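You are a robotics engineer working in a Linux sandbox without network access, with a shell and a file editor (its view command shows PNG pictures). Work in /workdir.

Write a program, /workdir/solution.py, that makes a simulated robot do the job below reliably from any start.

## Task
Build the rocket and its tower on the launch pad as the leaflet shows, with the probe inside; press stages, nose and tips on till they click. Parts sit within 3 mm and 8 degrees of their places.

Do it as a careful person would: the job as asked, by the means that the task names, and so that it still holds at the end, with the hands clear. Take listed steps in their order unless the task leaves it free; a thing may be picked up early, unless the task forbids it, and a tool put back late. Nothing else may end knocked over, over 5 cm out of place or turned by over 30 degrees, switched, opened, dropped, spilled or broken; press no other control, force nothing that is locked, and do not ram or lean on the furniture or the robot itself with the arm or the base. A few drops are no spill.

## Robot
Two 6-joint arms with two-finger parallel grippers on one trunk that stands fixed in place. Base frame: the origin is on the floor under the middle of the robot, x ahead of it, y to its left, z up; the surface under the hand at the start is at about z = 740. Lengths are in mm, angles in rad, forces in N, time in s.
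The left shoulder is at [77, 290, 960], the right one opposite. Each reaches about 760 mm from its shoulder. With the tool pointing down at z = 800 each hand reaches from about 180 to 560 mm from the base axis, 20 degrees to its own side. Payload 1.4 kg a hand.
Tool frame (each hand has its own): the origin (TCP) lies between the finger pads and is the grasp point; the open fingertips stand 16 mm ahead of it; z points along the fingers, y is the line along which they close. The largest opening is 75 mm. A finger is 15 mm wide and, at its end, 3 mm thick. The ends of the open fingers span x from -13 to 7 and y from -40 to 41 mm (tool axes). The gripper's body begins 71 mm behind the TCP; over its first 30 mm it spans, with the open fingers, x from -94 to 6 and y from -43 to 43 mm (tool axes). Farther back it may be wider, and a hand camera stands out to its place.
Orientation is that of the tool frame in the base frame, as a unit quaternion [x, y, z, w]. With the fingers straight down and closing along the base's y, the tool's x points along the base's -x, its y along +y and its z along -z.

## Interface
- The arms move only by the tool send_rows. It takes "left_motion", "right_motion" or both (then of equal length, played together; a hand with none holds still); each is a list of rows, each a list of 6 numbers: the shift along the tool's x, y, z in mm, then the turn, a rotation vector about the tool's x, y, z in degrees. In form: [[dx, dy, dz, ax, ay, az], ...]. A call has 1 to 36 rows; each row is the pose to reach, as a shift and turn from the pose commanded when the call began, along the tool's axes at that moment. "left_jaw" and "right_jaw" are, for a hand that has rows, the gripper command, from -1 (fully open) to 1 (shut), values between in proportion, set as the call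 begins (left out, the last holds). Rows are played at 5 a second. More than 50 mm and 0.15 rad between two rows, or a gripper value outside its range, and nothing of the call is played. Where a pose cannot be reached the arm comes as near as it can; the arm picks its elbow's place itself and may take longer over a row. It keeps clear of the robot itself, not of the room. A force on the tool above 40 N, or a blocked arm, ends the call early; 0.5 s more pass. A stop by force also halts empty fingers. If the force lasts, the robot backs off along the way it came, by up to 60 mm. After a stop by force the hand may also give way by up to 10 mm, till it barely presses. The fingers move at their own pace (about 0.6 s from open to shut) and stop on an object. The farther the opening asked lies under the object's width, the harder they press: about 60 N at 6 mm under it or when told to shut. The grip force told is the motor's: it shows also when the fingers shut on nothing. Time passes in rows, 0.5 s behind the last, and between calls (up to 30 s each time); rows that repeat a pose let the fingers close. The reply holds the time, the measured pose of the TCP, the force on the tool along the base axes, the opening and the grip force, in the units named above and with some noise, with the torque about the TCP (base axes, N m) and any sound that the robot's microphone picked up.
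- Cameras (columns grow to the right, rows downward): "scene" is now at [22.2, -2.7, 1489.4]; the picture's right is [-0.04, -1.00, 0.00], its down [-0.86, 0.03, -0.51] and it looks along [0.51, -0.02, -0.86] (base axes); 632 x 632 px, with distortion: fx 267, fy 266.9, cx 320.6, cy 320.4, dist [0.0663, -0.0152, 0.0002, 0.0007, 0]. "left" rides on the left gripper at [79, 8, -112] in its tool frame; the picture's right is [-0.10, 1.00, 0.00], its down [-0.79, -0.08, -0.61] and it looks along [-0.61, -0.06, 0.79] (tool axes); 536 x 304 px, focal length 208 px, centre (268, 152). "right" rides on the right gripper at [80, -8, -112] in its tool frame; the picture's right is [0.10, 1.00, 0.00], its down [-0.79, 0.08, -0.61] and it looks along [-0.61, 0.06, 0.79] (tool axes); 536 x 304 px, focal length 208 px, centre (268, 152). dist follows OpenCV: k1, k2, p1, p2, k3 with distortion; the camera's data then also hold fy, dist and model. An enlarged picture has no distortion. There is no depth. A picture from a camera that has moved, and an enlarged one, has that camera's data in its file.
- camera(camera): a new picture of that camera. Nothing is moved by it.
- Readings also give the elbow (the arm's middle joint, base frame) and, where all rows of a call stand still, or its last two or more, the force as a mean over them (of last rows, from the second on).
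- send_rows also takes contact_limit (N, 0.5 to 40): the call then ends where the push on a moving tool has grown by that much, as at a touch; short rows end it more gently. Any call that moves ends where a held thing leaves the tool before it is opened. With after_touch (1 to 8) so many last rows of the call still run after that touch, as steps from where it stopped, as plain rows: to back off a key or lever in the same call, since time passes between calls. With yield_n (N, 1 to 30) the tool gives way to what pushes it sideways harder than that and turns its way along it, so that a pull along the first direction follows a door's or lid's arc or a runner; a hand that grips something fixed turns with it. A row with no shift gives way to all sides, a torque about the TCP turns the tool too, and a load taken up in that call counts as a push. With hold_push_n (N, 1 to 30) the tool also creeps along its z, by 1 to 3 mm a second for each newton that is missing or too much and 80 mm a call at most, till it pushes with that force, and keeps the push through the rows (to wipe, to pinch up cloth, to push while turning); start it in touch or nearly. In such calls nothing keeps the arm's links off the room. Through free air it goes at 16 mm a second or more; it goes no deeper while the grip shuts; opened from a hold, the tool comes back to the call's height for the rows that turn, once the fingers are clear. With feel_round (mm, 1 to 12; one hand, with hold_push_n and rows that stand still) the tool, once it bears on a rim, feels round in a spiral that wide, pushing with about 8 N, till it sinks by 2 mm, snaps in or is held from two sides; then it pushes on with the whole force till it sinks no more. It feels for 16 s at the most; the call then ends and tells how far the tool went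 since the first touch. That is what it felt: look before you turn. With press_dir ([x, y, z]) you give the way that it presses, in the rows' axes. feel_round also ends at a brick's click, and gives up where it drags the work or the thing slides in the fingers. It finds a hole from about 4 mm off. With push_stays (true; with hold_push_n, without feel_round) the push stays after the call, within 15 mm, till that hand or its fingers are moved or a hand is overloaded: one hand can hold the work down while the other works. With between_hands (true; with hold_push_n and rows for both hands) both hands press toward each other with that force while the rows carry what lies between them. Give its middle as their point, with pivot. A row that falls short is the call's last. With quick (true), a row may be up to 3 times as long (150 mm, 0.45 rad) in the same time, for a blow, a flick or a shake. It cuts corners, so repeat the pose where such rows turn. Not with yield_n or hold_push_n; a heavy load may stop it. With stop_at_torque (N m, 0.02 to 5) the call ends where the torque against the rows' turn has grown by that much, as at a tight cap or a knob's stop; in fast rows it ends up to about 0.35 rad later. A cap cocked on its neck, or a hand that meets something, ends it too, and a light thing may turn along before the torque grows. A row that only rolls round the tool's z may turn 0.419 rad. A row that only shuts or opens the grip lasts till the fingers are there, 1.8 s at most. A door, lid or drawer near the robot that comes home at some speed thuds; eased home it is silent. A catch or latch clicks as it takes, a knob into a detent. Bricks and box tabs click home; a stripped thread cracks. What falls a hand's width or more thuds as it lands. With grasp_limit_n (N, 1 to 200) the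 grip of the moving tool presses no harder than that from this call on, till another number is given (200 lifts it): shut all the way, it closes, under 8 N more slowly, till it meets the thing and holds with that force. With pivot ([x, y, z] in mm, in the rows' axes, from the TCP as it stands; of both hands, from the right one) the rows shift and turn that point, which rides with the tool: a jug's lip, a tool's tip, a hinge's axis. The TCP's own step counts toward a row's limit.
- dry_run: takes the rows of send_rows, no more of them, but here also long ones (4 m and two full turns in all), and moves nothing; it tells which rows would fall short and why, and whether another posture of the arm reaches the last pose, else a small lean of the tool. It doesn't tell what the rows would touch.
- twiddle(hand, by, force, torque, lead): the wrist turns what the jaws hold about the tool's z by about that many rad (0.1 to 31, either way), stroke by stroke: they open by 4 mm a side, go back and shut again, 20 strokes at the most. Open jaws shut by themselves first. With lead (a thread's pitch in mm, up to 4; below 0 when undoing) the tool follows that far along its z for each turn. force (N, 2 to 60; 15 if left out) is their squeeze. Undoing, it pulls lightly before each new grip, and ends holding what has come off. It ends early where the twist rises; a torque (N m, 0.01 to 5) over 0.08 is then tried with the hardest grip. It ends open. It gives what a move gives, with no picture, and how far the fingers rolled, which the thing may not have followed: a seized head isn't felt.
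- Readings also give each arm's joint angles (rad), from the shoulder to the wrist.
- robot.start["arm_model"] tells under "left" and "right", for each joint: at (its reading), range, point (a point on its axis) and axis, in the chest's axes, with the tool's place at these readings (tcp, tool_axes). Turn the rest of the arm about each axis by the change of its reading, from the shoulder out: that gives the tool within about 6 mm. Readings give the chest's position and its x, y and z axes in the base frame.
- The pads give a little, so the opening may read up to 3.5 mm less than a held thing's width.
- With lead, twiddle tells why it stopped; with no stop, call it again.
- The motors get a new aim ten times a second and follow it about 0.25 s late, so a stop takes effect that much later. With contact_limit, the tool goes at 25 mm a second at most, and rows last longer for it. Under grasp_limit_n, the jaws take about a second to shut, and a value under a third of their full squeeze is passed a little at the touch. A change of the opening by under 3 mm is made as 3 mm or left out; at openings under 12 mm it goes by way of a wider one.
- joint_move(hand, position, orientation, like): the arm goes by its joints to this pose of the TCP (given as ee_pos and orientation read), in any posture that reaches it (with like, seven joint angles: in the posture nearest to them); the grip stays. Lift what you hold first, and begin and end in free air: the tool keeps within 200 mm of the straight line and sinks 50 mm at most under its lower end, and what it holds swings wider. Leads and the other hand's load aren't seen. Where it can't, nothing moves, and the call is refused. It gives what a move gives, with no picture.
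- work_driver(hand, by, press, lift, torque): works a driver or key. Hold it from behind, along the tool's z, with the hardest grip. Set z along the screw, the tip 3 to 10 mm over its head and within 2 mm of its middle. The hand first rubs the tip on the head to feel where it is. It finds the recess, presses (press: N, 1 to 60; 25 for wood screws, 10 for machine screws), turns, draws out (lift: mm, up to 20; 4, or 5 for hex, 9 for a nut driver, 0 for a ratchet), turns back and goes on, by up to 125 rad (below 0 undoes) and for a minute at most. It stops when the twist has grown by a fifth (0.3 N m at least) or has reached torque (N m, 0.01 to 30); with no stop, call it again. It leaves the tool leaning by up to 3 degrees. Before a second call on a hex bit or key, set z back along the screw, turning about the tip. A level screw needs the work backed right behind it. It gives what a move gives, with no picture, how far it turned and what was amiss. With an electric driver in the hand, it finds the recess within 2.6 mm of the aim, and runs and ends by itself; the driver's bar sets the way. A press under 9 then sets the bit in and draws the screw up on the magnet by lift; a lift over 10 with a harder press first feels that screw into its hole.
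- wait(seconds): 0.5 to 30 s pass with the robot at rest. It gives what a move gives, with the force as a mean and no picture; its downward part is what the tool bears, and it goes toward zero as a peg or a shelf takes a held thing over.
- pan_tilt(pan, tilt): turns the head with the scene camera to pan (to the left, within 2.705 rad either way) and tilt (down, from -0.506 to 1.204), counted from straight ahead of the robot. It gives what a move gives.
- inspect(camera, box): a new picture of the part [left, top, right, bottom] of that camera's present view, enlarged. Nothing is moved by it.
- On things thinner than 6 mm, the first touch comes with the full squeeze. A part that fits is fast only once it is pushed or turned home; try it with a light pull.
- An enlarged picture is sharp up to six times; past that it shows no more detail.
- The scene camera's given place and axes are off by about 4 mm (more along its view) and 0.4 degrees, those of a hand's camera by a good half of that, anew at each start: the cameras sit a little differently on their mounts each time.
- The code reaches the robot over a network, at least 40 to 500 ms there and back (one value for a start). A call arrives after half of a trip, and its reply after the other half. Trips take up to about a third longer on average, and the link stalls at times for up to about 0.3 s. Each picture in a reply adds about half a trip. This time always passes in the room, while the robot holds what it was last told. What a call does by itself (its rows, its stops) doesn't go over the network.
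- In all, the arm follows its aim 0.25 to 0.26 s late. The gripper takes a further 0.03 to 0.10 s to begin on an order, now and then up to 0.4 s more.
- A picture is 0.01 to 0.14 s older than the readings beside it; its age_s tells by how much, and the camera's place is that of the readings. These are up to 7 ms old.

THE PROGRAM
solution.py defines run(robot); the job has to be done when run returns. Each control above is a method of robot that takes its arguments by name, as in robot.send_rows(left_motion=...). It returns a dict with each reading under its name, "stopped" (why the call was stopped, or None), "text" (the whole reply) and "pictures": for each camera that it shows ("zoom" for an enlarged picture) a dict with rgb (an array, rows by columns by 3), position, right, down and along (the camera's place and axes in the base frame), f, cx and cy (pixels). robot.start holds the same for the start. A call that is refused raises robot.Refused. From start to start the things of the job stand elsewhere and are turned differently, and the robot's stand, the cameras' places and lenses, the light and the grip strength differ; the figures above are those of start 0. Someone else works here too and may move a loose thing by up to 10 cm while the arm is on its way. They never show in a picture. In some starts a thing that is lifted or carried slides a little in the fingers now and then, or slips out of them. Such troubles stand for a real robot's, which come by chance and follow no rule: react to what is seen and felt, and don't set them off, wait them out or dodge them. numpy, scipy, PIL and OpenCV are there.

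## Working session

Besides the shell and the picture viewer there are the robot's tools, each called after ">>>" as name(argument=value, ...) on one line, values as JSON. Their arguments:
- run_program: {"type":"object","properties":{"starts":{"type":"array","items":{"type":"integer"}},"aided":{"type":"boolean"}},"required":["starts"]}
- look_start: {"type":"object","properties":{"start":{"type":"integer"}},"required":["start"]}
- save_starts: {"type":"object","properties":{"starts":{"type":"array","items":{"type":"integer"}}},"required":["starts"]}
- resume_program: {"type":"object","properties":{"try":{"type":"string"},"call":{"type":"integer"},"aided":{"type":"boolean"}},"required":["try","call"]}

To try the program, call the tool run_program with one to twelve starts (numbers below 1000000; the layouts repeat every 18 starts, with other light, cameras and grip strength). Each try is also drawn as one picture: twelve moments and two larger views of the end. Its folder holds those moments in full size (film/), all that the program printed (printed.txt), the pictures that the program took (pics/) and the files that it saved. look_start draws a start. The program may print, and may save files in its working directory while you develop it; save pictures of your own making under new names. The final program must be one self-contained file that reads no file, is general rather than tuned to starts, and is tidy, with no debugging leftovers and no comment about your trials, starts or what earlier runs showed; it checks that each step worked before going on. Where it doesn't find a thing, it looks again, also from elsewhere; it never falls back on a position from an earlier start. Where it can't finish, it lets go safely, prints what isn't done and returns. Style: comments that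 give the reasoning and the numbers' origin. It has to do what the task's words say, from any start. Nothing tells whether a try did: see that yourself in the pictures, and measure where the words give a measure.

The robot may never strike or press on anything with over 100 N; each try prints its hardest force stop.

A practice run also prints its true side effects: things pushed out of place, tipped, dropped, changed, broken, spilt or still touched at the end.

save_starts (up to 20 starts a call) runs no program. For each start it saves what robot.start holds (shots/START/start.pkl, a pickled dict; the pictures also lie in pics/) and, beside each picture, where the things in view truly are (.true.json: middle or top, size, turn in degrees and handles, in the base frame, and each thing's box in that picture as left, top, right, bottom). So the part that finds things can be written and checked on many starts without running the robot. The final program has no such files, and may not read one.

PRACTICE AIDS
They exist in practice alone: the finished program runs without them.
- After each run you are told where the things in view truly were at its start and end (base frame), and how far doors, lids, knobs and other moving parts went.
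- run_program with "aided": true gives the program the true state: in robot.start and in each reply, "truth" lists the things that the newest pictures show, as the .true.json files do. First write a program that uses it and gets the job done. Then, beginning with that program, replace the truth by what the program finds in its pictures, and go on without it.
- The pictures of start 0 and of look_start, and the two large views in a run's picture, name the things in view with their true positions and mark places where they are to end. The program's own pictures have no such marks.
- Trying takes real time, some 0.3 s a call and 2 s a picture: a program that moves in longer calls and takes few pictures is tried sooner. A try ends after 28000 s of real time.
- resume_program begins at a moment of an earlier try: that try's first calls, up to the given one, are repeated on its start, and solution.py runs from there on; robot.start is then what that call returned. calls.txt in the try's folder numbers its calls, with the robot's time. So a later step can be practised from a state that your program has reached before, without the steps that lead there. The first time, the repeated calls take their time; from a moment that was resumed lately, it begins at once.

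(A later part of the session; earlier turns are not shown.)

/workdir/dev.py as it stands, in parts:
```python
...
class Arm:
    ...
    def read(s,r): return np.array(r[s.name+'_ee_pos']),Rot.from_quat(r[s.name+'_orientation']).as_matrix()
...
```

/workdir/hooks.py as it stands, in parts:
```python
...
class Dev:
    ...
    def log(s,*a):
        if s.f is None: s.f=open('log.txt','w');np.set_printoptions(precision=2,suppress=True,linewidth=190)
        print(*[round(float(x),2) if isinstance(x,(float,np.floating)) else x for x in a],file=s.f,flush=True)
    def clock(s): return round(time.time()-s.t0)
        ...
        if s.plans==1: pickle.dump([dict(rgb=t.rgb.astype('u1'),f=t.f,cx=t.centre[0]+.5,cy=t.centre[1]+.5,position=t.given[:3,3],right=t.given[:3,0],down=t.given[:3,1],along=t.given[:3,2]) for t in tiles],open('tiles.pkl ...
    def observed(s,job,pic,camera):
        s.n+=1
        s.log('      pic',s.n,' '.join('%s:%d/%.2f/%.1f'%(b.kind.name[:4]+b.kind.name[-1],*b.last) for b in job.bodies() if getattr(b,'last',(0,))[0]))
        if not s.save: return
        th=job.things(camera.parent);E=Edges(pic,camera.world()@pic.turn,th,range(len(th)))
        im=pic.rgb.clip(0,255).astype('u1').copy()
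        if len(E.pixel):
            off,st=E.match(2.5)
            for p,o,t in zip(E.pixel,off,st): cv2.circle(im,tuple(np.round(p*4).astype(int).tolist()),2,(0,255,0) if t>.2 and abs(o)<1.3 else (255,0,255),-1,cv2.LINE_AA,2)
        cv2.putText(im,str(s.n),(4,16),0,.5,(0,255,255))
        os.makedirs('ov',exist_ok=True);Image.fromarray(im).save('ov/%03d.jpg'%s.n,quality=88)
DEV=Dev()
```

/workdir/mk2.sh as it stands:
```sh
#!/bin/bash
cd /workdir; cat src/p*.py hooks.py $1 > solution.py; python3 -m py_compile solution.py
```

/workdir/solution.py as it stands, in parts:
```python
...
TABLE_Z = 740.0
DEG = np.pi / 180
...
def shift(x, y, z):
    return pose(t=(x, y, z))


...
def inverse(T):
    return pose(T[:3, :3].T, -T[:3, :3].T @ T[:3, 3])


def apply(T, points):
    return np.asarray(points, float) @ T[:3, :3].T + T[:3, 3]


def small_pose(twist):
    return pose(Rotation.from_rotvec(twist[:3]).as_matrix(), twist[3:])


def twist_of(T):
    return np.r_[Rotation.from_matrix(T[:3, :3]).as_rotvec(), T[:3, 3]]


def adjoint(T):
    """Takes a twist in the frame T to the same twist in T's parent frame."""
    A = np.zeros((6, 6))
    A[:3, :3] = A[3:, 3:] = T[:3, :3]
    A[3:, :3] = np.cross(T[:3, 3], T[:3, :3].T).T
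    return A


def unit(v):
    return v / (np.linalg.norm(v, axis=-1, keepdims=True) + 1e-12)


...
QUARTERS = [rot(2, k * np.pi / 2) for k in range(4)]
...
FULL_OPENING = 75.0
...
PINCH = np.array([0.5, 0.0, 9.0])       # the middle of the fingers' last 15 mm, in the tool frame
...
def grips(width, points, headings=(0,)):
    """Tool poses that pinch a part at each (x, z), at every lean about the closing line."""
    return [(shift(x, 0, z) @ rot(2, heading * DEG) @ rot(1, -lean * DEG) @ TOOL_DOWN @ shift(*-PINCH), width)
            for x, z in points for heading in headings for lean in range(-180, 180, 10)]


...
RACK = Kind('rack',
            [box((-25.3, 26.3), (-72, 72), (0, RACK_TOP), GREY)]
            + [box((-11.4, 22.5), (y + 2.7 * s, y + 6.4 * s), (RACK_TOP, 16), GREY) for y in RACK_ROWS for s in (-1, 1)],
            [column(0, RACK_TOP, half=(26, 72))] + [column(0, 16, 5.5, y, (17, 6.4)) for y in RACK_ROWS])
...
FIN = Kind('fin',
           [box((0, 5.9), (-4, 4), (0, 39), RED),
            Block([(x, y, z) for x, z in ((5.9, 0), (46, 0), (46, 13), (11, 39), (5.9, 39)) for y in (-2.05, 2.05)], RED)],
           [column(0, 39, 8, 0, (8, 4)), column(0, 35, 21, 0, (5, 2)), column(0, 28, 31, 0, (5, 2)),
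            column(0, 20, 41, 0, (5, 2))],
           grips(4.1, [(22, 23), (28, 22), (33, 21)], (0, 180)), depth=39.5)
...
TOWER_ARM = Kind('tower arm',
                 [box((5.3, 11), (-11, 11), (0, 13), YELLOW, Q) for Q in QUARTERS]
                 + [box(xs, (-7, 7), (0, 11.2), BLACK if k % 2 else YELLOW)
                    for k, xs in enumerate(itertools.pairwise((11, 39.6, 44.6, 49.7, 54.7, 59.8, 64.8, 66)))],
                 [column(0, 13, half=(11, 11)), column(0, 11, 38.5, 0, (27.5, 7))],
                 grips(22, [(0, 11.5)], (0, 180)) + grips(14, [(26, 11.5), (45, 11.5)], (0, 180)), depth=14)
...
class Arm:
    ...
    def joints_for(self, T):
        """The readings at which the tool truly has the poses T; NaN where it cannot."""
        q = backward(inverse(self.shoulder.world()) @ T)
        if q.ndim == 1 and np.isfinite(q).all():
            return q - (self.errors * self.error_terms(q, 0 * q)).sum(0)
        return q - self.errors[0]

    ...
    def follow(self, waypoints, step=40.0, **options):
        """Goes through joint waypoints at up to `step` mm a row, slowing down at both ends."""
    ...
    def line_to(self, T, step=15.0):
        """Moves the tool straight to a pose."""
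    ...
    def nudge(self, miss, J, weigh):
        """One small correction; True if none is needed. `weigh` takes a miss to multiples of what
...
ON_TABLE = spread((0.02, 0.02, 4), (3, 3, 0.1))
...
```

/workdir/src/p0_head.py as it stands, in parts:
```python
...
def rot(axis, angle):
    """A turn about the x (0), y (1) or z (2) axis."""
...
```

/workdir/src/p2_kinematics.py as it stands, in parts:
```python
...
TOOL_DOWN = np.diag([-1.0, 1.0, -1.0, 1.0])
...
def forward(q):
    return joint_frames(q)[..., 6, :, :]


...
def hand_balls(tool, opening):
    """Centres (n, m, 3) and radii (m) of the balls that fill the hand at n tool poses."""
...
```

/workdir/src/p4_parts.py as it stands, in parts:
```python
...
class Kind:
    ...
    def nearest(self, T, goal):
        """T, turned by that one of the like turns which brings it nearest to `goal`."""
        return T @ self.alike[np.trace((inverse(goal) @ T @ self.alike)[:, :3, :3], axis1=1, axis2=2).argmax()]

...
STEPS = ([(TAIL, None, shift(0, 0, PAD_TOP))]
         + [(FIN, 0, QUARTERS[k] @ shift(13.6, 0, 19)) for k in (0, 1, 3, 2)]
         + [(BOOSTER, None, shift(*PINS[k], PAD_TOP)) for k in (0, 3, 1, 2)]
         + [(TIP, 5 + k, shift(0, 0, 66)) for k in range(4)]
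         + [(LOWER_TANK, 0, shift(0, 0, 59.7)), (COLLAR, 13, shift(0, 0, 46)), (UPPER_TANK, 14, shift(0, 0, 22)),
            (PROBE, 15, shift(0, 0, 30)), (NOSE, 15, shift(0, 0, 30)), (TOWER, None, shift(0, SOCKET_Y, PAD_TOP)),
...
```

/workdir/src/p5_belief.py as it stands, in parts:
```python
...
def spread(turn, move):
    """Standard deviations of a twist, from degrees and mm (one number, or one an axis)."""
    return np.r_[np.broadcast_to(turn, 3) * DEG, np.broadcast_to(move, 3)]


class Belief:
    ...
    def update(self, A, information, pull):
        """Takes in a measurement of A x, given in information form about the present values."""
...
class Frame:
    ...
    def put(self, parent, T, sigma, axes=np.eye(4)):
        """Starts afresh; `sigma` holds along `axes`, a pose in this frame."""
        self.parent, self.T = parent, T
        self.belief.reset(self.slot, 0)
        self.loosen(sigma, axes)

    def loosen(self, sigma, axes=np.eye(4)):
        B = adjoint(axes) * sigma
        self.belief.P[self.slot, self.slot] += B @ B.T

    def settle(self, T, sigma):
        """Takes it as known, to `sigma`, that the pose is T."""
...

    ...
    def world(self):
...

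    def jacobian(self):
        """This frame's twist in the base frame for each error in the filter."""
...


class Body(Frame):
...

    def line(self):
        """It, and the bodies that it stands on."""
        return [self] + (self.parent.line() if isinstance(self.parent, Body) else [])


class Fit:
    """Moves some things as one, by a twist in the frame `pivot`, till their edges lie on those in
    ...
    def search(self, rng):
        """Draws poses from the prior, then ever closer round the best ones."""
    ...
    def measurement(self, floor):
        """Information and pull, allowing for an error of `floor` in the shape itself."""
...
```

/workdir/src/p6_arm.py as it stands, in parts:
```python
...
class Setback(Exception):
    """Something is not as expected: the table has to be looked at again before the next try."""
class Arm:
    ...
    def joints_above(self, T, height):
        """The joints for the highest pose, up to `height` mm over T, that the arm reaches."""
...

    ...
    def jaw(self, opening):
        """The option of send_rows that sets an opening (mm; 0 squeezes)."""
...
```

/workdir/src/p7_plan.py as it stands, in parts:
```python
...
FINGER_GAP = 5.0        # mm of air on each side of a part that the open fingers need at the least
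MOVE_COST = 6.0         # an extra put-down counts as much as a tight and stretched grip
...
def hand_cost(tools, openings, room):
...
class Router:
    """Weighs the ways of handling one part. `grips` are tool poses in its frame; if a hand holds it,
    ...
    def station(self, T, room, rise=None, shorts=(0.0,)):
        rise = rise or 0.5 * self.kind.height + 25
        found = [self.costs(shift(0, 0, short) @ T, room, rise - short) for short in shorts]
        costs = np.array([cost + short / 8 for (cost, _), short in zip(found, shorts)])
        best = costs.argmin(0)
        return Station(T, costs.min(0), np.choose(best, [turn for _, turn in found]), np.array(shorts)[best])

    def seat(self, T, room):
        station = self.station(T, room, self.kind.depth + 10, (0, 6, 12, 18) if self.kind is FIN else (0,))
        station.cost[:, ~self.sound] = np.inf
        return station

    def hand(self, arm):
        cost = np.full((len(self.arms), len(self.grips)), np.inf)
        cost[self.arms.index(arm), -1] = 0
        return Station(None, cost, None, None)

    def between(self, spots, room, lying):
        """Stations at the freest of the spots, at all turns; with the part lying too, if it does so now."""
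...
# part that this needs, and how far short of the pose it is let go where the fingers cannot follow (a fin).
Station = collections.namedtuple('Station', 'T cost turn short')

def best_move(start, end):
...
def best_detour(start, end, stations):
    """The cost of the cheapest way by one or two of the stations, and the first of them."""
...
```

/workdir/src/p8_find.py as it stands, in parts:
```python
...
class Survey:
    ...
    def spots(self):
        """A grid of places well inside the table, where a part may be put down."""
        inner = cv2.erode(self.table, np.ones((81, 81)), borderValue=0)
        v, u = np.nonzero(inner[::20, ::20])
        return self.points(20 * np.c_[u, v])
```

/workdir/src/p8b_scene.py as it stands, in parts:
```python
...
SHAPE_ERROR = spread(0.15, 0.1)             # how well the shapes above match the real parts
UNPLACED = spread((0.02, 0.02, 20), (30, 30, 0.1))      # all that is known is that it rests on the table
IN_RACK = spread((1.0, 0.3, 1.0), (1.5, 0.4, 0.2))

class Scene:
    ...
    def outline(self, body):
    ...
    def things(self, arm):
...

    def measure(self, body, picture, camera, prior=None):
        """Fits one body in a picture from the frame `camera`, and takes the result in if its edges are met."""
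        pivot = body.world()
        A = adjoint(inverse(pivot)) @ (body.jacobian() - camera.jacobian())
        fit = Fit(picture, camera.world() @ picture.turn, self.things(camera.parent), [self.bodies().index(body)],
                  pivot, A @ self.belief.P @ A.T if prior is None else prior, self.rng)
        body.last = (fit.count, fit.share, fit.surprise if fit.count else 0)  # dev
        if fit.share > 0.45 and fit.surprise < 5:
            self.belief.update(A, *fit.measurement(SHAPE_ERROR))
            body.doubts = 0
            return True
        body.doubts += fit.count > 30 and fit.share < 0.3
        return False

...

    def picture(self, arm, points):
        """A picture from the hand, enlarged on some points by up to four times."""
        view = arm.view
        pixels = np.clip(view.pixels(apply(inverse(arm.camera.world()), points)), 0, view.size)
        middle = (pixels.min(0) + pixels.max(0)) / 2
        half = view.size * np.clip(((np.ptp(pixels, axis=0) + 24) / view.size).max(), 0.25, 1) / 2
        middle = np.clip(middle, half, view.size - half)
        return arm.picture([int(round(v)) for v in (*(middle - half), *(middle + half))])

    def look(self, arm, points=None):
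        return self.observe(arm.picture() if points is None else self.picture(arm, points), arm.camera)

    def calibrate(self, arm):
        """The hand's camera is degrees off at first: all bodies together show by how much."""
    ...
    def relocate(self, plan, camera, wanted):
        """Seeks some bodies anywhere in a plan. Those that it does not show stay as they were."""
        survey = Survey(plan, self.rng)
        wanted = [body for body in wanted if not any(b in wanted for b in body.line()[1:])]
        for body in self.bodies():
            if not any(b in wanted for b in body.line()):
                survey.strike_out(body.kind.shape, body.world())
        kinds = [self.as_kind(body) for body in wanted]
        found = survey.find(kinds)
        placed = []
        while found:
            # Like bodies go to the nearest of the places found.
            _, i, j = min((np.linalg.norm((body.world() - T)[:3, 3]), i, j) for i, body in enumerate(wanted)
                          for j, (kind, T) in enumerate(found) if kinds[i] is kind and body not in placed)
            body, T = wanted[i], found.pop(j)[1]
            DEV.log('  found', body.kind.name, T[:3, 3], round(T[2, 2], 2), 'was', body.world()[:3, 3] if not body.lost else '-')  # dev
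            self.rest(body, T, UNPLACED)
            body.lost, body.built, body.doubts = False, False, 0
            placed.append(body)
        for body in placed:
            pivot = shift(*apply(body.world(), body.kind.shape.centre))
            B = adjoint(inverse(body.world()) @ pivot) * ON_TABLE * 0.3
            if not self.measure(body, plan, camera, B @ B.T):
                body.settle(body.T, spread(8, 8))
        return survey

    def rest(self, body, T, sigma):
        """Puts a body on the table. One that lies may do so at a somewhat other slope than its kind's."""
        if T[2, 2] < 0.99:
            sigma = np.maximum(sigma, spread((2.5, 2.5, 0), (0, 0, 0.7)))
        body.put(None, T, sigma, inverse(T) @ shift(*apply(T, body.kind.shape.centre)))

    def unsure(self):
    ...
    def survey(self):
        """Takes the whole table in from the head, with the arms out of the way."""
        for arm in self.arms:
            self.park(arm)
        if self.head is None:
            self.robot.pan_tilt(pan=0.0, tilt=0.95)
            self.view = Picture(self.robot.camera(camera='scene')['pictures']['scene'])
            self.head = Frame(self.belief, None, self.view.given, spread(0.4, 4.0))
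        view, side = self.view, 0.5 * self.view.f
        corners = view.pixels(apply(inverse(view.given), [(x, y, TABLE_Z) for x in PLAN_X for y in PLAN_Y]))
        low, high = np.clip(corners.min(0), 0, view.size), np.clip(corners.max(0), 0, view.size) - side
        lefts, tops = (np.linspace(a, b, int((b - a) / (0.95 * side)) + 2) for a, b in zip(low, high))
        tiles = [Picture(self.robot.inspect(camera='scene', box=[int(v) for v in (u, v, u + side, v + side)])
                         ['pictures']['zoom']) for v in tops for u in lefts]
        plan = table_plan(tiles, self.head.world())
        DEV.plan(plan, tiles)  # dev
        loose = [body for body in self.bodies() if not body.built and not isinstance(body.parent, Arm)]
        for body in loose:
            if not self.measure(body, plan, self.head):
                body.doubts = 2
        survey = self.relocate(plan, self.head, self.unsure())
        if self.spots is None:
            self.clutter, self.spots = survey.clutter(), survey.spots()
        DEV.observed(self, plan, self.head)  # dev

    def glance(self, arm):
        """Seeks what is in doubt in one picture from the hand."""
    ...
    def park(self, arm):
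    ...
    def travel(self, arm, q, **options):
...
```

```bash
cd /workdir && python3 - <<'E'
def sub(p,a,b):
    s=open(p).read();assert s.count(a)==1,(p,a,s.count(a));open(p,'w').write(s.replace(a,b))
p='src/p8b_scene.py'
s=open(p).read()
a=s.index('    def measure(self');b=s.index('    def picture(self, arm, points)')
s=s[:a]+'''    def fit(self, body, picture, camera, looser=0):
        """Fits one body in a picture from the frame `camera`. Also gives what that measures in the filter."""
        pivot = body.world()
        A = adjoint(inverse(pivot)) @ (body.jacobian() - camera.jacobian())
        return Fit(picture, camera.world() @ picture.turn, self.things(camera.parent), [self.bodies().index(body)],
                   pivot, A @ self.belief.P @ A.T + looser, self.rng), A

    def measure(self, body, picture, camera):
        """True if the body's edges are met about where they are expected."""
        fit, A = self.fit(body, picture, camera)
        if isinstance(body.parent, Arm) and fit.share < 0.9:
            slid = adjoint(inverse(body.T) @ shift(*PINCH)) * SLID
            wider, _ = self.fit(body, picture, camera, slid @ slid.T)
            if wider.share > max(fit.share + 0.12, 0.5):
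                DEV.log('    slid', fit.share, wider.share, wider.twist / spread(1, 1))  # dev
                body.loosen(SLID, inverse(body.T) @ shift(*PINCH))
                fit = wider
        body.last = (fit.count, fit.share, fit.surprise if fit.count else 0)  # dev
        if fit.share > 0.45 and fit.surprise < 5:
            self.belief.update(A, *fit.measurement(SHAPE_ERROR))
            body.doubts = 0
            return True
        body.doubts += fit.count > 30 and fit.share < 0.3
        return False

    def observe(self, picture, camera, bodies=None):
        """Measures some bodies or all, one in the hand last. Gives those that were met."""
        bodies = sorted(bodies or self.bodies(), key=lambda body: isinstance(body.parent, Arm))
        seen = [body for body in bodies if self.measure(body, picture, camera)]
        DEV.observed(self, picture, camera, bodies)  # dev
        return seen

'''+s[b:]
open(p,'w').write(s)
sub(p,'''    def look(self, arm, points=None):
        return self.observe(arm.picture() if points is None else self.picture(arm, points), arm.camera)
''','''    def look_round(self, arm):
        return self.observe(arm.picture(), arm.camera)

    def look_at(self, arm, body):
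        """True if an enlarged picture from the hand shows the body."""
        return body in self.observe(self.picture(arm, self.outline(body)), arm.camera, body.line()[::-1])
''')
sub(p,'''            self.rest(body, T, UNPLACED)
''','''            self.rest(body, T, 0.6 * ON_TABLE)
''')
sub(p,'''            pivot = shift(*apply(body.world(), body.kind.shape.centre))
            B = adjoint(inverse(body.world()) @ pivot) * ON_TABLE * 0.3
            if not self.measure(body, plan, camera, B @ B.T):
                body.settle(body.T, spread(8, 8))
''','''            # It was found relative to the camera, and so shares the camera's error.
            A = adjoint(inverse(body.world())) @ (body.jacobian() - camera.jacobian())
            B = adjoint(inverse(body.T) @ self.middle(body))
            body.loosen(UNPLACED, inverse(body.T) @ self.middle(body))
            A = np.linalg.inv(B)[2:5] @ A
            self.belief.update(A, np.diag((0.4 * ON_TABLE[2:5]) ** -2), np.zeros(3))
            self.measure(body, plan, camera)
''')
sub(p,'''        body.put(None, T, sigma, inverse(T) @ shift(*apply(T, body.kind.shape.centre)))
''','''        body.put(None, T, np.zeros(6))
        self.unsettle(body, sigma)

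    def unsettle(self, body, sigma):
        """Allows that a body has moved; `sigma` holds along the base's axes, about the body's middle."""
        body.loosen(sigma, inverse(body.world()) @ self.middle(body))

    def middle(self, body):
        return shift(*apply(body.world(), body.kind.shape.centre))
''')
sub(p,'''            A = adjoint(inverse(body.world())) @ (body.jacobian() - camera.jacobian())
            B = adjoint(inverse(body.T) @ self.middle(body))
            body.loosen(UNPLACED, inverse(body.T) @ self.middle(body))
            A = np.linalg.inv(B)[2:5] @ A
''','''            self.unsettle(body, UNPLACED)
            A = adjoint(inverse(self.middle(body)))[2:5] @ (body.jacobian() - camera.jacobian())
''')
sub(p,"UNPLACED = spread((0.02, 0.02, 20), (30, 30, 0.1))      # all that is known is that it rests on the table\n",
"UNPLACED = spread((0, 0, 20), (30, 30, 0))  # all that is known is that it rests on the table\nSLID = spread((2, 8, 2), (4, 0.5, 4))       # how a part may slide between the pads, along the tool's axes\n")
sub(p,"        DEV.observed(self, plan, self.head)  # dev","        DEV.observed(self, plan, self.head, self.bodies())  # dev")
sub('hooks.py',"def observed(s,job,pic,camera):","def observed(s,job,pic,camera,bodies):")
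sub('hooks.py',"for b in job.bodies() if getattr","for b in bodies if getattr")
p='src/p7_plan.py'
sub(p,"np.array(shorts)[best])","np.array(shorts)[best], False)")
sub(p,"        station.cost[:, ~self.sound] = np.inf\n        return station\n","        return station._replace(cost=np.where(self.sound, station.cost, np.inf), seat=True)\n")
sub(p,"Station(None, cost, None, None)","Station(None, cost, None, None, False)")
sub(p,"'T cost turn short'","'T cost turn short seat'")
E
cat > src/p9_job.py <<'E'
# ---------------------------------------------------------------------------
# Fitting a part into its seat
# ---------------------------------------------------------------------------

IN_HAND = spread((0.7, 1.5, 0.7), 1.0)          # just after the grip, along the tool's axes
IN_SEAT = spread((0.5, 0.5, 1.0), (0.25, 0.25, 0.4))    # the seats have about 0.3 mm of play
HOME = 1.5      # mm over its place up to which a part counts as seated: half of what the task allows


class Fitting:
    """Brings the part in a hand to `place` in the frame of `host`, or to `short` mm over it."""

    def __init__(self, scene, arm, host, place, short):
        self.scene, self.arm, self.host, self.place, self.short = scene, arm, host, place, short
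        self.body, self.kind = arm.held, arm.held.kind
        self.foot = np.array([3.0 if self.kind is FIN else 0, 0, 0])    # the middle of what enters the seat
        self.clicks = arm.clicks

    def seat(self):
        return self.host.world() @ self.place

    def tool_at(self, height):
        return self.seat() @ shift(0, 0, height) @ inverse(self.body.T)

    def offset(self):
        return apply(inverse(self.seat()) @ self.body.world(), self.foot) - self.foot

    def level(self):
        return self.offset()[2]

    def entered(self):
        return self.level() < self.kind.depth - 2.5 and np.linalg.norm(self.offset()[:2]) < 4

    def look(self):
        """Measures the part and the seat in one picture: what is wrong with the arm then drops out."""
        scene = self.scene
        scene.check_hold(self.arm)
        below = apply(self.seat(), self.kind.shape.corners - [0, 0, 25])
        picture = scene.picture(self.arm, np.vstack([scene.outline(self.body), below[below[:, 2] > TABLE_Z]]))
        self.body.loosen(0.1 * IN_HAND, inverse(self.body.T) @ shift(*PINCH))
        return self.body in scene.observe(picture, self.arm.camera, [b for b in scene.bodies() if b.built] + [self.body])

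    def note(self, what):  # dev
        DEV.log('   ', what, self.offset(), twist_of(inverse(self.seat()) @ self.body.world())[:3] / DEG, 'F', DEV.force(self.arm))  # dev

    def approach(self):
        for body in self.host.line()[:-1]:
            body.loosen(0.4 * IN_SEAT)
        self.scene.travel(self.arm, self.arm.joints_above(self.tool_at(self.kind.depth + 4), 18))
        self.scene.look_round(self.arm)
        if not self.look():
            self.arm.sound = False
            raise Setback(f'the {self.kind.name} does not show in the hand')

    def align(self, aside):
        """Hovers 5 mm over the seat, such that the shoulder alone can lower the part onto it, `aside` of its
        middle: one joint moves far more truly than six. Gives the shoulder's turn for that."""
        arm, depth = self.arm, self.kind.depth
        arm.line_to(shift(*aside) @ self.tool_at(depth + 6), 8.0)
        looked = False
        for k in range(18):
            miss, J = arm.miss(shift(*aside) @ self.tool_at(depth), apply(self.body.T, self.foot))
            gap, drop = -miss[5], J[:, 1] / -J[5, 1]
            # The chamfers take in about 1 mm; what the joints cannot do at once is asked for less and less.
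            allowed = spread((1.0, 1.0, 30 if self.kind.round else 1.2), 0.45) * (1 + 0.08 * k)
            weigh = (np.eye(6) + np.outer(drop, np.eye(6)[5])) / allowed[:, None]
            weigh[5, 5] = 1 / 4
            DEV.log('    hover', ((miss - gap * drop) / spread(1, 1))[:5], gap, looked)  # dev
            if gap < 1.5:
                arm.follow([arm.q + np.eye(6)[1] * (5 - gap) / J[5, 1]], 4.0, free=False)
                looked = False
            elif k > 0 and not arm.nudge(miss - 5 * drop, J, weigh):
                looked = False
            elif looked and k > 0:
                break
            else:
                self.look()
                looked = True
        return (max(gap, 0) + 3) / -J[5, 1]

    def push(self, q, force):
        return self.arm.push(q, -force * self.seat()[:3, 2], apply(self.body.T, self.foot))

    def joints_toward(self, height):
        """The joints for another level, with the part left where the seat has guided it sideways."""
        change = self.arm.joints_for(self.tool_at(height)) - self.arm.joints_for(self.tool_at(self.level()))
        return self.arm.q + np.nan_to_num(change)

    def slide(self, forces):
        """Pushes the part down 6 mm at a time, with the next force whenever it has stuck."""
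        forces = list(forces)
        while forces and (level := self.level()) > self.short + 0.7:
            self.push(self.joints_toward(max(level - 6, self.short - 1)), forces[0])
            self.note('slide %d' % forces[0])  # dev
            if level - self.level() < 1.5:
                forces.pop(0)
        self.push(self.arm.q, 1.5)
        self.arm.loosen(0.1 * DEG)
        self.look()
        self.note('slid')  # dev

    def enter(self):
        """The camera judges distance least well, so later tries begin a little farther or nearer."""
        away = unit((self.seat() - self.arm.camera.world())[:3, 3] * [1, 1, 0])
        for aside in (0, 1.0, -1.0):
            turn = self.align(aside * away)
            self.arm.follow([self.arm.q + np.eye(6)[1] * turn], 4.0, free=False)
            self.note('landed')  # dev
            self.slide((4, 6, 8, 11))
            if self.entered() or self.arm.clicks > self.clicks:
                return
            self.body.loosen(0.5 * IN_HAND, inverse(self.body.T) @ shift(*PINCH))
        self.arm.line_to(self.tool_at(self.kind.depth + 15))
        self.arm.sound = False
        raise Setback(f'the {self.kind.name} does not go in')

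    def press(self):
        """Ever harder till the click, short of the 40 N at which the robot stops. True if it was heard."""
        q = self.joints_toward(-1)
        for force in range(12, 38, 3):
            if self.arm.clicks > self.clicks or not self.push(q, force):
                break
            self.note('press %d' % force)  # dev
        self.push(self.arm.q, 1.5)
        return self.arm.clicks > self.clicks

    def run(self):
        """True if the part sits in its seat after the hand has left it."""
        scene, arm, body = self.scene, self.arm, self.body
        if not self.entered():
            self.approach()
            self.enter()
        if self.kind.clicks:
            fast = self.press()
        else:
            fast = True
            if self.level() > self.short + HOME:
                self.slide((8, 12, 16))
        # What is let go short of its place may slide on.
        level = 0 if self.kind.clicks and fast else max(self.level(), 0)
        self.place = self.kind.nearest(self.place, np.eye(4) if self.kind is not TOWER_ARM else self.place)
        self.push(arm.q, 0)
        body.put(self.host, self.place @ shift(0, 0, level / 2), spread((1, 1, 2), (0.6, 0.6, 1.5 + level / 2)))
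        scene.release(arm)
        self.note('left')  # dev
        if self.level() > HOME or not fast:
            return False
        body.settle(self.place, IN_SEAT)
        return True


# ---------------------------------------------------------------------------
# The job
# ---------------------------------------------------------------------------

Route = collections.namedtuple('Route', 'cost body arm grip width sound target turn short')


class Job(Scene):
    MOVES_A_STEP = 16       # picks, put-downs and setbacks after which a step is given up

    def __init__(self, robot):
        super().__init__(robot)
        self.placed = [None] * len(STEPS)
        self.pad.built = True

    # -- the leaflet --

    def open_steps(self):
        return [step for step, body in enumerate(self.placed) if not (body and body.built)]

    def host(self, step):
        return self.pad if STEPS[step][1] is None else self.placed[STEPS[step][1]]

    def goal(self, step):
        host = self.host(step)
        return (host.world() if host else self.goal(STEPS[step][1])) @ STEPS[step][2]

    def loose(self):
        return [body for body in self.bodies() if not body.built and body.kind is not RACK]

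    def room_at(self, step, body):
        """The room when a step has come: earlier parts are in the rocket then, and gone from the table."""
        earlier = [k for k in self.open_steps() if k < step]
        gone = {STEPS[k][0] for k in earlier} - {STEPS[step][0]}
        return np.vstack([b.kind.room(b.world()) for b in self.bodies() if b is not body and (b.built or b.kind not in gone)]
                         + [STEPS[k][0].room(self.goal(k)) for k in earlier] + [self.clutter])

    # -- choosing --

    def route(self, body, step, detours=True):
        """The next leg on the cheapest way of a body to its seat in a step."""
        kind, room, later = body.kind, self.room(body), self.room_at(step, body)
        held = isinstance(body.parent, Arm)
        router = Router(self.arms, kind, body if held else None)
        start = router.hand(body.parent) if held else router.station(body.world(), room)
        target = end = router.seat(self.goal(step), later)
        now = step == self.open_steps()[0]
        cost = best_move(start, end)[0] if now else np.inf
        if detours and cost > 2 * MOVE_COST and np.isfinite(start.cost.min()):
            lying = [rest for rest in kind.rests[1:] if abs(rest[2, 2] - body.world()[2, 2]) < 0.09]
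            stations = router.between(self.spots, np.vstack([room, later]), lying)
            if kind is TOWER_ARM and now:
                # On the tower but turned wrongly, it can be taken flatter than from the table.
                stations += [router.seat(end.T @ Q, room) for Q in QUARTERS[1:]]
            around, first = best_detour(start, end, stations)
            if around < cost:
                cost, target = around, first
        i, g = best_move(start, target)[1]
        grip = router.grips[g] if held else kind.alike[start.turn[i, g]] @ router.grips[g]
        return Route(cost, body, self.arms[i], grip, router.widths[g], router.sound[g], target,
                     kind.alike[target.turn[i, g]], target.short[i, g])

    def last_step_for(self, body):
        return [step for step in self.open_steps() if STEPS[step][0] is body.kind][-1]

    def choose(self, step):
        """First comes any part that the growing rocket would put out of reach, then the part of this step."""
        for body in self.loose():
            if body.kind not in (FIN, STEPS[step][0]):
                later = self.last_step_for(body)
                if np.isinf(Router(self.arms, body.kind).station(body.world(), self.room_at(later, body)).cost.min()):
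                    route = self.route(body, later)
                    if np.isfinite(route.cost):
                        return route
        options = [body for body in self.loose() if body.kind is STEPS[step][0]]
        # One that is in this seat already is finished first.
        options = [body for body in options if self.in_seat(body, step)] or options
        routes = [self.route(body, step, detours=False) for body in options]
        if min((route.cost for route in routes), default=0) > 2 * MOVE_COST:
            routes = [self.route(body, step) for body in options]
        return min(routes, key=lambda route: route.cost, default=None)

    def in_seat(self, body, step):
        off = inverse(self.goal(step)) @ body.kind.nearest(body.world(), self.goal(step))
        return np.linalg.norm(off[:2, 3]) < 4 and off[2, 3] < body.kind.depth - 2.5 and np.trace(off[:3, :3]) > 2.95

    # -- handling --

    def opening(self, tool, width, body):
        """As wide round a part as the neighbours allow, up to 13 mm a side."""
        room = self.room(body)
        gap = next((gap for gap in (13, 10, 7.5, 6) if np.isfinite(hand_cost(tool[None], width + 2 * gap + 2, room)[0])),
                   FINGER_GAP - 0.5)
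        return min(width + 2 * gap, FULL_OPENING)

    def over(self, tool, body):
        """How far the tool has to rise for the fingertips to be over a body."""
        return self.outline(body)[:, 2].max() - apply(tool, PINCH)[2] + 10

    def check_hold(self, arm):
        """Shut on nothing, the fingers read about 0; the thinnest part, a fin, reads 3 mm."""
        body = arm.held
        if body and arm.opening < 1.5:
            self.rest(body, body.world(), ON_TABLE)
            body.lost, arm.held = True, None
            raise Setback(f'the {body.kind.name} is not in the hand')

    def pick(self, route, lift):
        arm, body, G = route.arm, route.body, route.grip
        tool = body.world() @ G
        self.travel(arm, arm.joints_above(tool, self.over(tool, body) + 15),
                    **arm.jaw(self.opening(tool, route.width, body)))
        if body not in self.look_round(arm) and not self.look_at(arm, body):
            body.doubts = 2
            raise Setback(f'the {body.kind.name} is not where it was')
        arm.line_to(shift(0, 0, 1.5) @ body.world() @ G)
        if not self.look_at(arm, body):
            body.doubts = 2
            raise Setback(f'the {body.kind.name} is not between the fingers')
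        axes = (body.world() @ G)[:3, :3].T
        weigh = np.zeros((7, 6))
        weigh[:3, :3], weigh[3:6, 3:], weigh[6, 5] = axes / (np.c_[2, 3, 2].T * DEG), axes / np.c_[3, 1.5, 3].T, 1 / 1.5
        for k in range(6):
            miss, J = arm.miss(body.world() @ G, PINCH)
            if arm.nudge(miss, J, weigh / (1 + 0.1 * k)):
                break
        arm.grip(0)
        DEV.log('  gripped', arm.opening, 'after', k, miss / spread(1, 1))  # dev
        if body.parent:
            self.unsettle(body.parent, 0.3 * ON_TABLE if body.kind is FIN else IN_SEAT)
        # The pads centre the part and square it up; its place and turn in their plane stay as they were.
        pinch = shift(*PINCH)
        off = twist_of(inverse(arm.world() @ pinch) @ body.world() @ G @ pinch) * [0, 1, 0, 1, 0, 1]
        body.put(arm, pinch @ small_pose(off) @ inverse(G @ pinch), IN_HAND, G @ pinch)
        if not route.sound:
            body.loosen(spread((2, 2, 15 * (not body.kind.round)), 2), shift(*apply(G, PINCH)))
        arm.held, arm.sound = body, route.sound and abs(arm.opening + 1 - route.width) < 2.5
        self.check_hold(arm)
        if lift:
            arm.line_to(shift(0, 0, 25) @ arm.world(), 10.0)
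            self.check_hold(arm)
            before = body.T  # dev
            arm.sound &= self.look_at(arm, body)
            DEV.log('  lifted', arm.sound, twist_of(inverse(before @ G @ pinch) @ body.T @ G @ pinch) / spread(1, 1), arm.opening)  # dev

    def release(self, arm):
        """Opens the hand, lifts it off the part and checks that the part has stayed."""
        body, arm.held = arm.held, None
        arm.grip(self.opening(arm.world(), arm.opening + 1, body))
        arm.line_to(shift(0, 0, self.over(arm.world(), body) + 12) @ arm.world(), 10.0)
        if not self.look_at(arm, body):
            body.doubts = 2
            raise Setback(f'the {body.kind.name} is not where it was let go')

    def put_down(self, arm, T):
        body = arm.held
        self.travel(arm, arm.joints_above(T @ inverse(body.T), 30))
        self.check_hold(arm)
        self.look_round(arm)
        self.look_at(arm, body)
        arm.line_to(shift(0, 0, 7) @ T @ inverse(body.T), 10.0)
        # The joints' springs turn the 4 mm too many into a push of a newton or two.
        arm.line_to(shift(0, 0, -4) @ T @ inverse(body.T), 4.0, free=False)
        now = body.world()
        DEV.log('  put down', twist_of(inverse(T) @ now) / spread(1, 1), DEV.force(arm))  # dev
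        arm.push(arm.q, np.zeros(3), PINCH)
        self.rest(body, shift(*(now - T)[:2, 3], 0) @ T, ON_TABLE)
        self.release(arm)

    def advance(self, step):
        """One move toward a step: a pick, a put-down or the fitting."""
        for body in self.bodies():
            if body.parent is None and body is not self.pad:
                self.unsettle(body, 0.12 * ON_TABLE)
        holder = next((arm for arm in self.arms if arm.held), None)
        if holder:
            self.check_hold(holder)
            body = holder.held
            route = self.route(body, step if body.kind is STEPS[step][0] else self.last_step_for(body))
        else:
            route = self.choose(step)
        if route is None or np.isinf(route.cost):
            raise Setback(f'no way is found to fit the {STEPS[step][0].name}')
        arm, body = route.arm, route.body
        tool = (route.target.T @ route.turn if holder else body.world()) @ route.grip  # dev
        DEV.log('== step', step, 'deliver' if holder else 'pick', body.kind.name, arm.name, 'cost', route.cost, 'lean', round(np.degrees(np.arctan2(-tool[2, 0], -tool[2, 2]))), 'at', tool[:3, 3].round(), 'seat' if route.target.seat else 'table', 'short', route.short, 't', DEV.clock())  # dev
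        final = np.allclose(route.target.T, self.goal(step))
        if not holder:
            self.pick(route, lift=not (final and self.in_seat(body, step)))
        elif not route.target.seat:
            self.put_down(arm, route.target.T @ route.turn)
        else:
            host = self.host(step)
            place = inverse(host.world()) @ route.target.T
            if Fitting(self, arm, host, place, route.turn, route.short).run() and final:
                body.built, self.placed[step] = True, body

    def recover(self):
        """Lifts the hands, and finds what is lost or in doubt: from the hand, from the head, from all round."""
        for arm in self.arms:
            if np.abs(arm.q - arm.park).max() > 0.1:
                arm.line_to(shift(0, 0, 50) @ arm.world(), 10.0)
                self.check_hold(arm)
                self.glance(arm)
        if self.unsure():
            self.survey()
            self.search()

    def build(self):
        self.survey()
        self.search() if self.pad.lost else None
        for arm in self.arms:
            self.calibrate(arm)
        moves, shaken = collections.Counter(), bool(self.unsure())
        while (steps := self.open_steps()) and moves[steps[0]] < self.MOVES_A_STEP:
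            moves[steps[0]] += 1
            try:
                if shaken:
                    self.recover()
                shaken = False
                self.advance(steps[0])
            except Setback as setback:
                DEV.log('!! SETBACK', setback)  # dev
                print('Setback:', setback)
                shaken = True

    def finish(self):
        for arm in self.arms:
            self.park(arm)
        undone = [STEPS[step][0].name for step in self.open_steps()]
        print('Not done: ' + ', '.join(undone) if undone else 'The rocket and its tower are built.')


E
python3 - <<'E'
def sub(p,a,b):
    s=open(p).read();assert s.count(a)==1,(p,a,s.count(a));open(p,'w').write(s.replace(a,b))
p='/workdir/src/p9_job.py'
sub(p,'''    """Brings the part in a hand to `place` in the frame of `host`, or to `short` mm over it."""

    def __init__(self, scene, arm, host, place, short):
        self.scene, self.arm, self.host, self.place, self.short = scene, arm, host, place, short
        self.body, self.kind = arm.held, arm.held.kind
''','''    """Brings the part in a hand to `place` in the frame of `host`, or to `short` mm over it."""

    def __init__(self, scene, arm, host, place, short):
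        self.scene, self.arm, self.host, self.place, self.short = scene, arm, host, place, short
        self.body, self.kind = arm.held, arm.held.kind
''')
sub(p,"        self.place = self.kind.nearest(self.place, np.eye(4) if self.kind is not TOWER_ARM else self.place)\n","")
sub(p,"""            place = inverse(host.world()) @ route.target.T
            if Fitting(self, arm, host, place, route.turn, route.short).run() and final:
""","""            body.relabel(inverse(route.turn))
            if Fitting(self, arm, host, inverse(host.world()) @ route.target.T, route.short).run() and final:
""")
sub('/workdir/src/p5_belief.py','''    def line(self):
''','''    def relabel(self, turn):
        """Turns its frame by one of the turns after which it is the same."""
        self.T, A, P = self.T @ turn, adjoint(inverse(turn)), self.belief.P
        P[self.slot] = A @ P[self.slot]
        P[:, self.slot] = P[:, self.slot] @ A.T

    def line(self):
''')
sub('/workdir/src/p8b_scene.py',"            body.lost, body.built, body.doubts = False, False, 0\n","            body.lost, body.built, body.doubts = False, body is self.pad, 0\n")
E
cat > body.py <<'E'
def run(robot):
    job=Job(robot)
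    try:
        job.build();job.finish()
    except Exception:
        DEV.log(traceback.format_exc());raise
    DEV.log('end',DEV.clock())
E
./mk2.sh body.py && wc -l solution.py
```

```text
2116 solution.py
```

```bash
cd /workdir && cat > exp1.py <<'E'
def run(robot):
    job=Job(robot);job.survey();arm=job.arms[1];job.calibrate(arm);DEV.log('t',DEV.clock())
    def T_at(x,y,z,lean,turn=0):
        return shift(x,y,TABLE_Z+z)@rot(2,np.arctan2(y+300,x-60)+turn*DEG)@rot(1,-lean*DEG)@TOOL_DOWN@shift(*-PINCH)
    def low():
        c,r=hand_balls(arm.world()[None],arm.opening);z=c[0,:,2]-r-TABLE_Z
        T=arm.world()
        DEV.log('   lean',np.degrees(np.arccos(-T[2,2])),'lowest',z.min(),z.argmin(),'cam',z[-1],'tips',z[:3].min(),'pinch',apply(T,PINCH),'F',DEV.force(arm),DEV.last['right_moment'])
    for lean in (30,57,66,78,88):
        try:
            T=T_at(600,-520,0,lean);c,r=hand_balls(T[None],0);T=shift(0,0,-(c[0,:,2]-r-TABLE_Z).min())@T
            job.travel(arm,arm.joints_above(T,25),**arm.jaw(0));job.look_round(arm);DEV.log('probe',lean)
            for d in (6,0,-5,-10,-16,-22):
                arm.line_to(shift(0,0,d)@T,4.0,free=False);low()
            if lean==78: robot.inspect(camera='scene',box=[420,200,560,340])
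            arm.line_to(shift(0,0,30)@T,10,free=False)
        except Setback as s: DEV.log(s)
    for x,lean in ((600,40),(420,25)):
        T=T_at(x,-480,9,lean);job.travel(arm,arm.joints_above(T,25));arm.line_to(shift(0,0,-4)@T,4,free=False);q=arm.q.copy();DEV.log('press',x,lean)
        for f in (5,10,14,18,21,24,27,30,33,36,39):
            ok=arm.push(q,np.array([0,0,-f]),PINCH);DEV.log('  ',f,ok,DEV.force(arm),(arm.q-q)/DEG,'offset',np.linalg.norm((forward(arm.aim)-forward(arm.q))[:3,3]),(arm.aim-arm.q)/DEG)
            if not ok: break
        arm.push(arm.q,np.zeros(3),PINCH);arm.line_to(shift(0,0,40)@T,10,free=False)
    DEV.log('end',DEV.clock())
E
./mk2.sh exp1.py
```

```text
(no output)
```

>>> run_program(starts=[0], aided=true)

```text
start 0: the program ran to its end; ended at 196 s after 93 calls; force stops 0; side effects: none; picture: runs/016_start0/film.png
truly, at the start (base frame, mm): rocket tail middle [321.0, 264.0, 774.0], turned -50.0 degrees; rocket fin middle [381.0, 17.0, 766.0], turned -15.0 degrees; rocket fin middle [372.0, -18.0, 766.0], turned -15.0 degrees; rocket fin middle [363.0, -53.0, 766.0], turned -15.0 degrees; rocket fin middle [354.0, -88.0, 766.0], turned -15.0 degrees; space probe middle [571.0, 192.0, 755.0], turned 36.0 degrees; side booster middle [638.0, -51.0, 777.0], turned 109.0 degrees; side booster middle [394.0, -323.0, 777.0], turned -126.0 degrees; side booster middle [360.0, -242.0, 777.0], turned 161.0 degrees; side booster middle [346.0, -148.0, 777.0], turned -145.0 degrees; launch tower middle [558.0, 149.0, 817.0], turned -85.0 degrees; tower arm middle [683.0, 4.0, 746.0], turned 11.0 degrees; lower tank middle [483.0, 416.0, 767.0], turned 57.0 degrees; tapered collar middle [440.0, 100.0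, 755.0], turned -103.0 degrees; upper tank middle [342.0, 87.0, 759.0], turned -152.0 degrees; nose cone middle [682.0, 130.0, 758.0], turned -60.0 degrees
truly, at the end (base frame, mm): rocket tail middle [321.0, 264.0, 774.0], turned -50.0 degrees; rocket fin middle [381.0, 17.0, 766.0], turned -15.0 degrees; rocket fin middle [372.0, -18.0, 766.0], turned -15.0 degrees; rocket fin middle [363.0, -53.0, 766.0], turned -15.0 degrees; rocket fin middle [354.0, -88.0, 766.0], turned -15.0 degrees; space probe middle [571.0, 192.0, 755.0], turned 36.0 degrees; side booster middle [638.0, -51.0, 777.0], turned 109.0 degrees; side booster middle [394.0, -323.0, 777.0], turned -126.0 degrees; side booster middle [360.0, -242.0, 777.0], turned 161.0 degrees; side booster middle [346.0, -148.0, 777.0], turned -145.0 degrees; launch tower middle [558.0, 149.0, 817.0], turned -85.0 degrees; tower arm middle [683.0, 4.0, 746.0], turned 11.0 degrees; lower tank middle [483.0, 416.0, 767.0], turned 57.0 degrees; tapered collar middle [440.0, 100.0, 755.0], turned -103.0 degrees; upper tank middle [342.0, 87.0, 759.0], turned -152.0 degrees; nose cone middle [682.0, 130.0, 758.0], turned -60.0 degrees
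```

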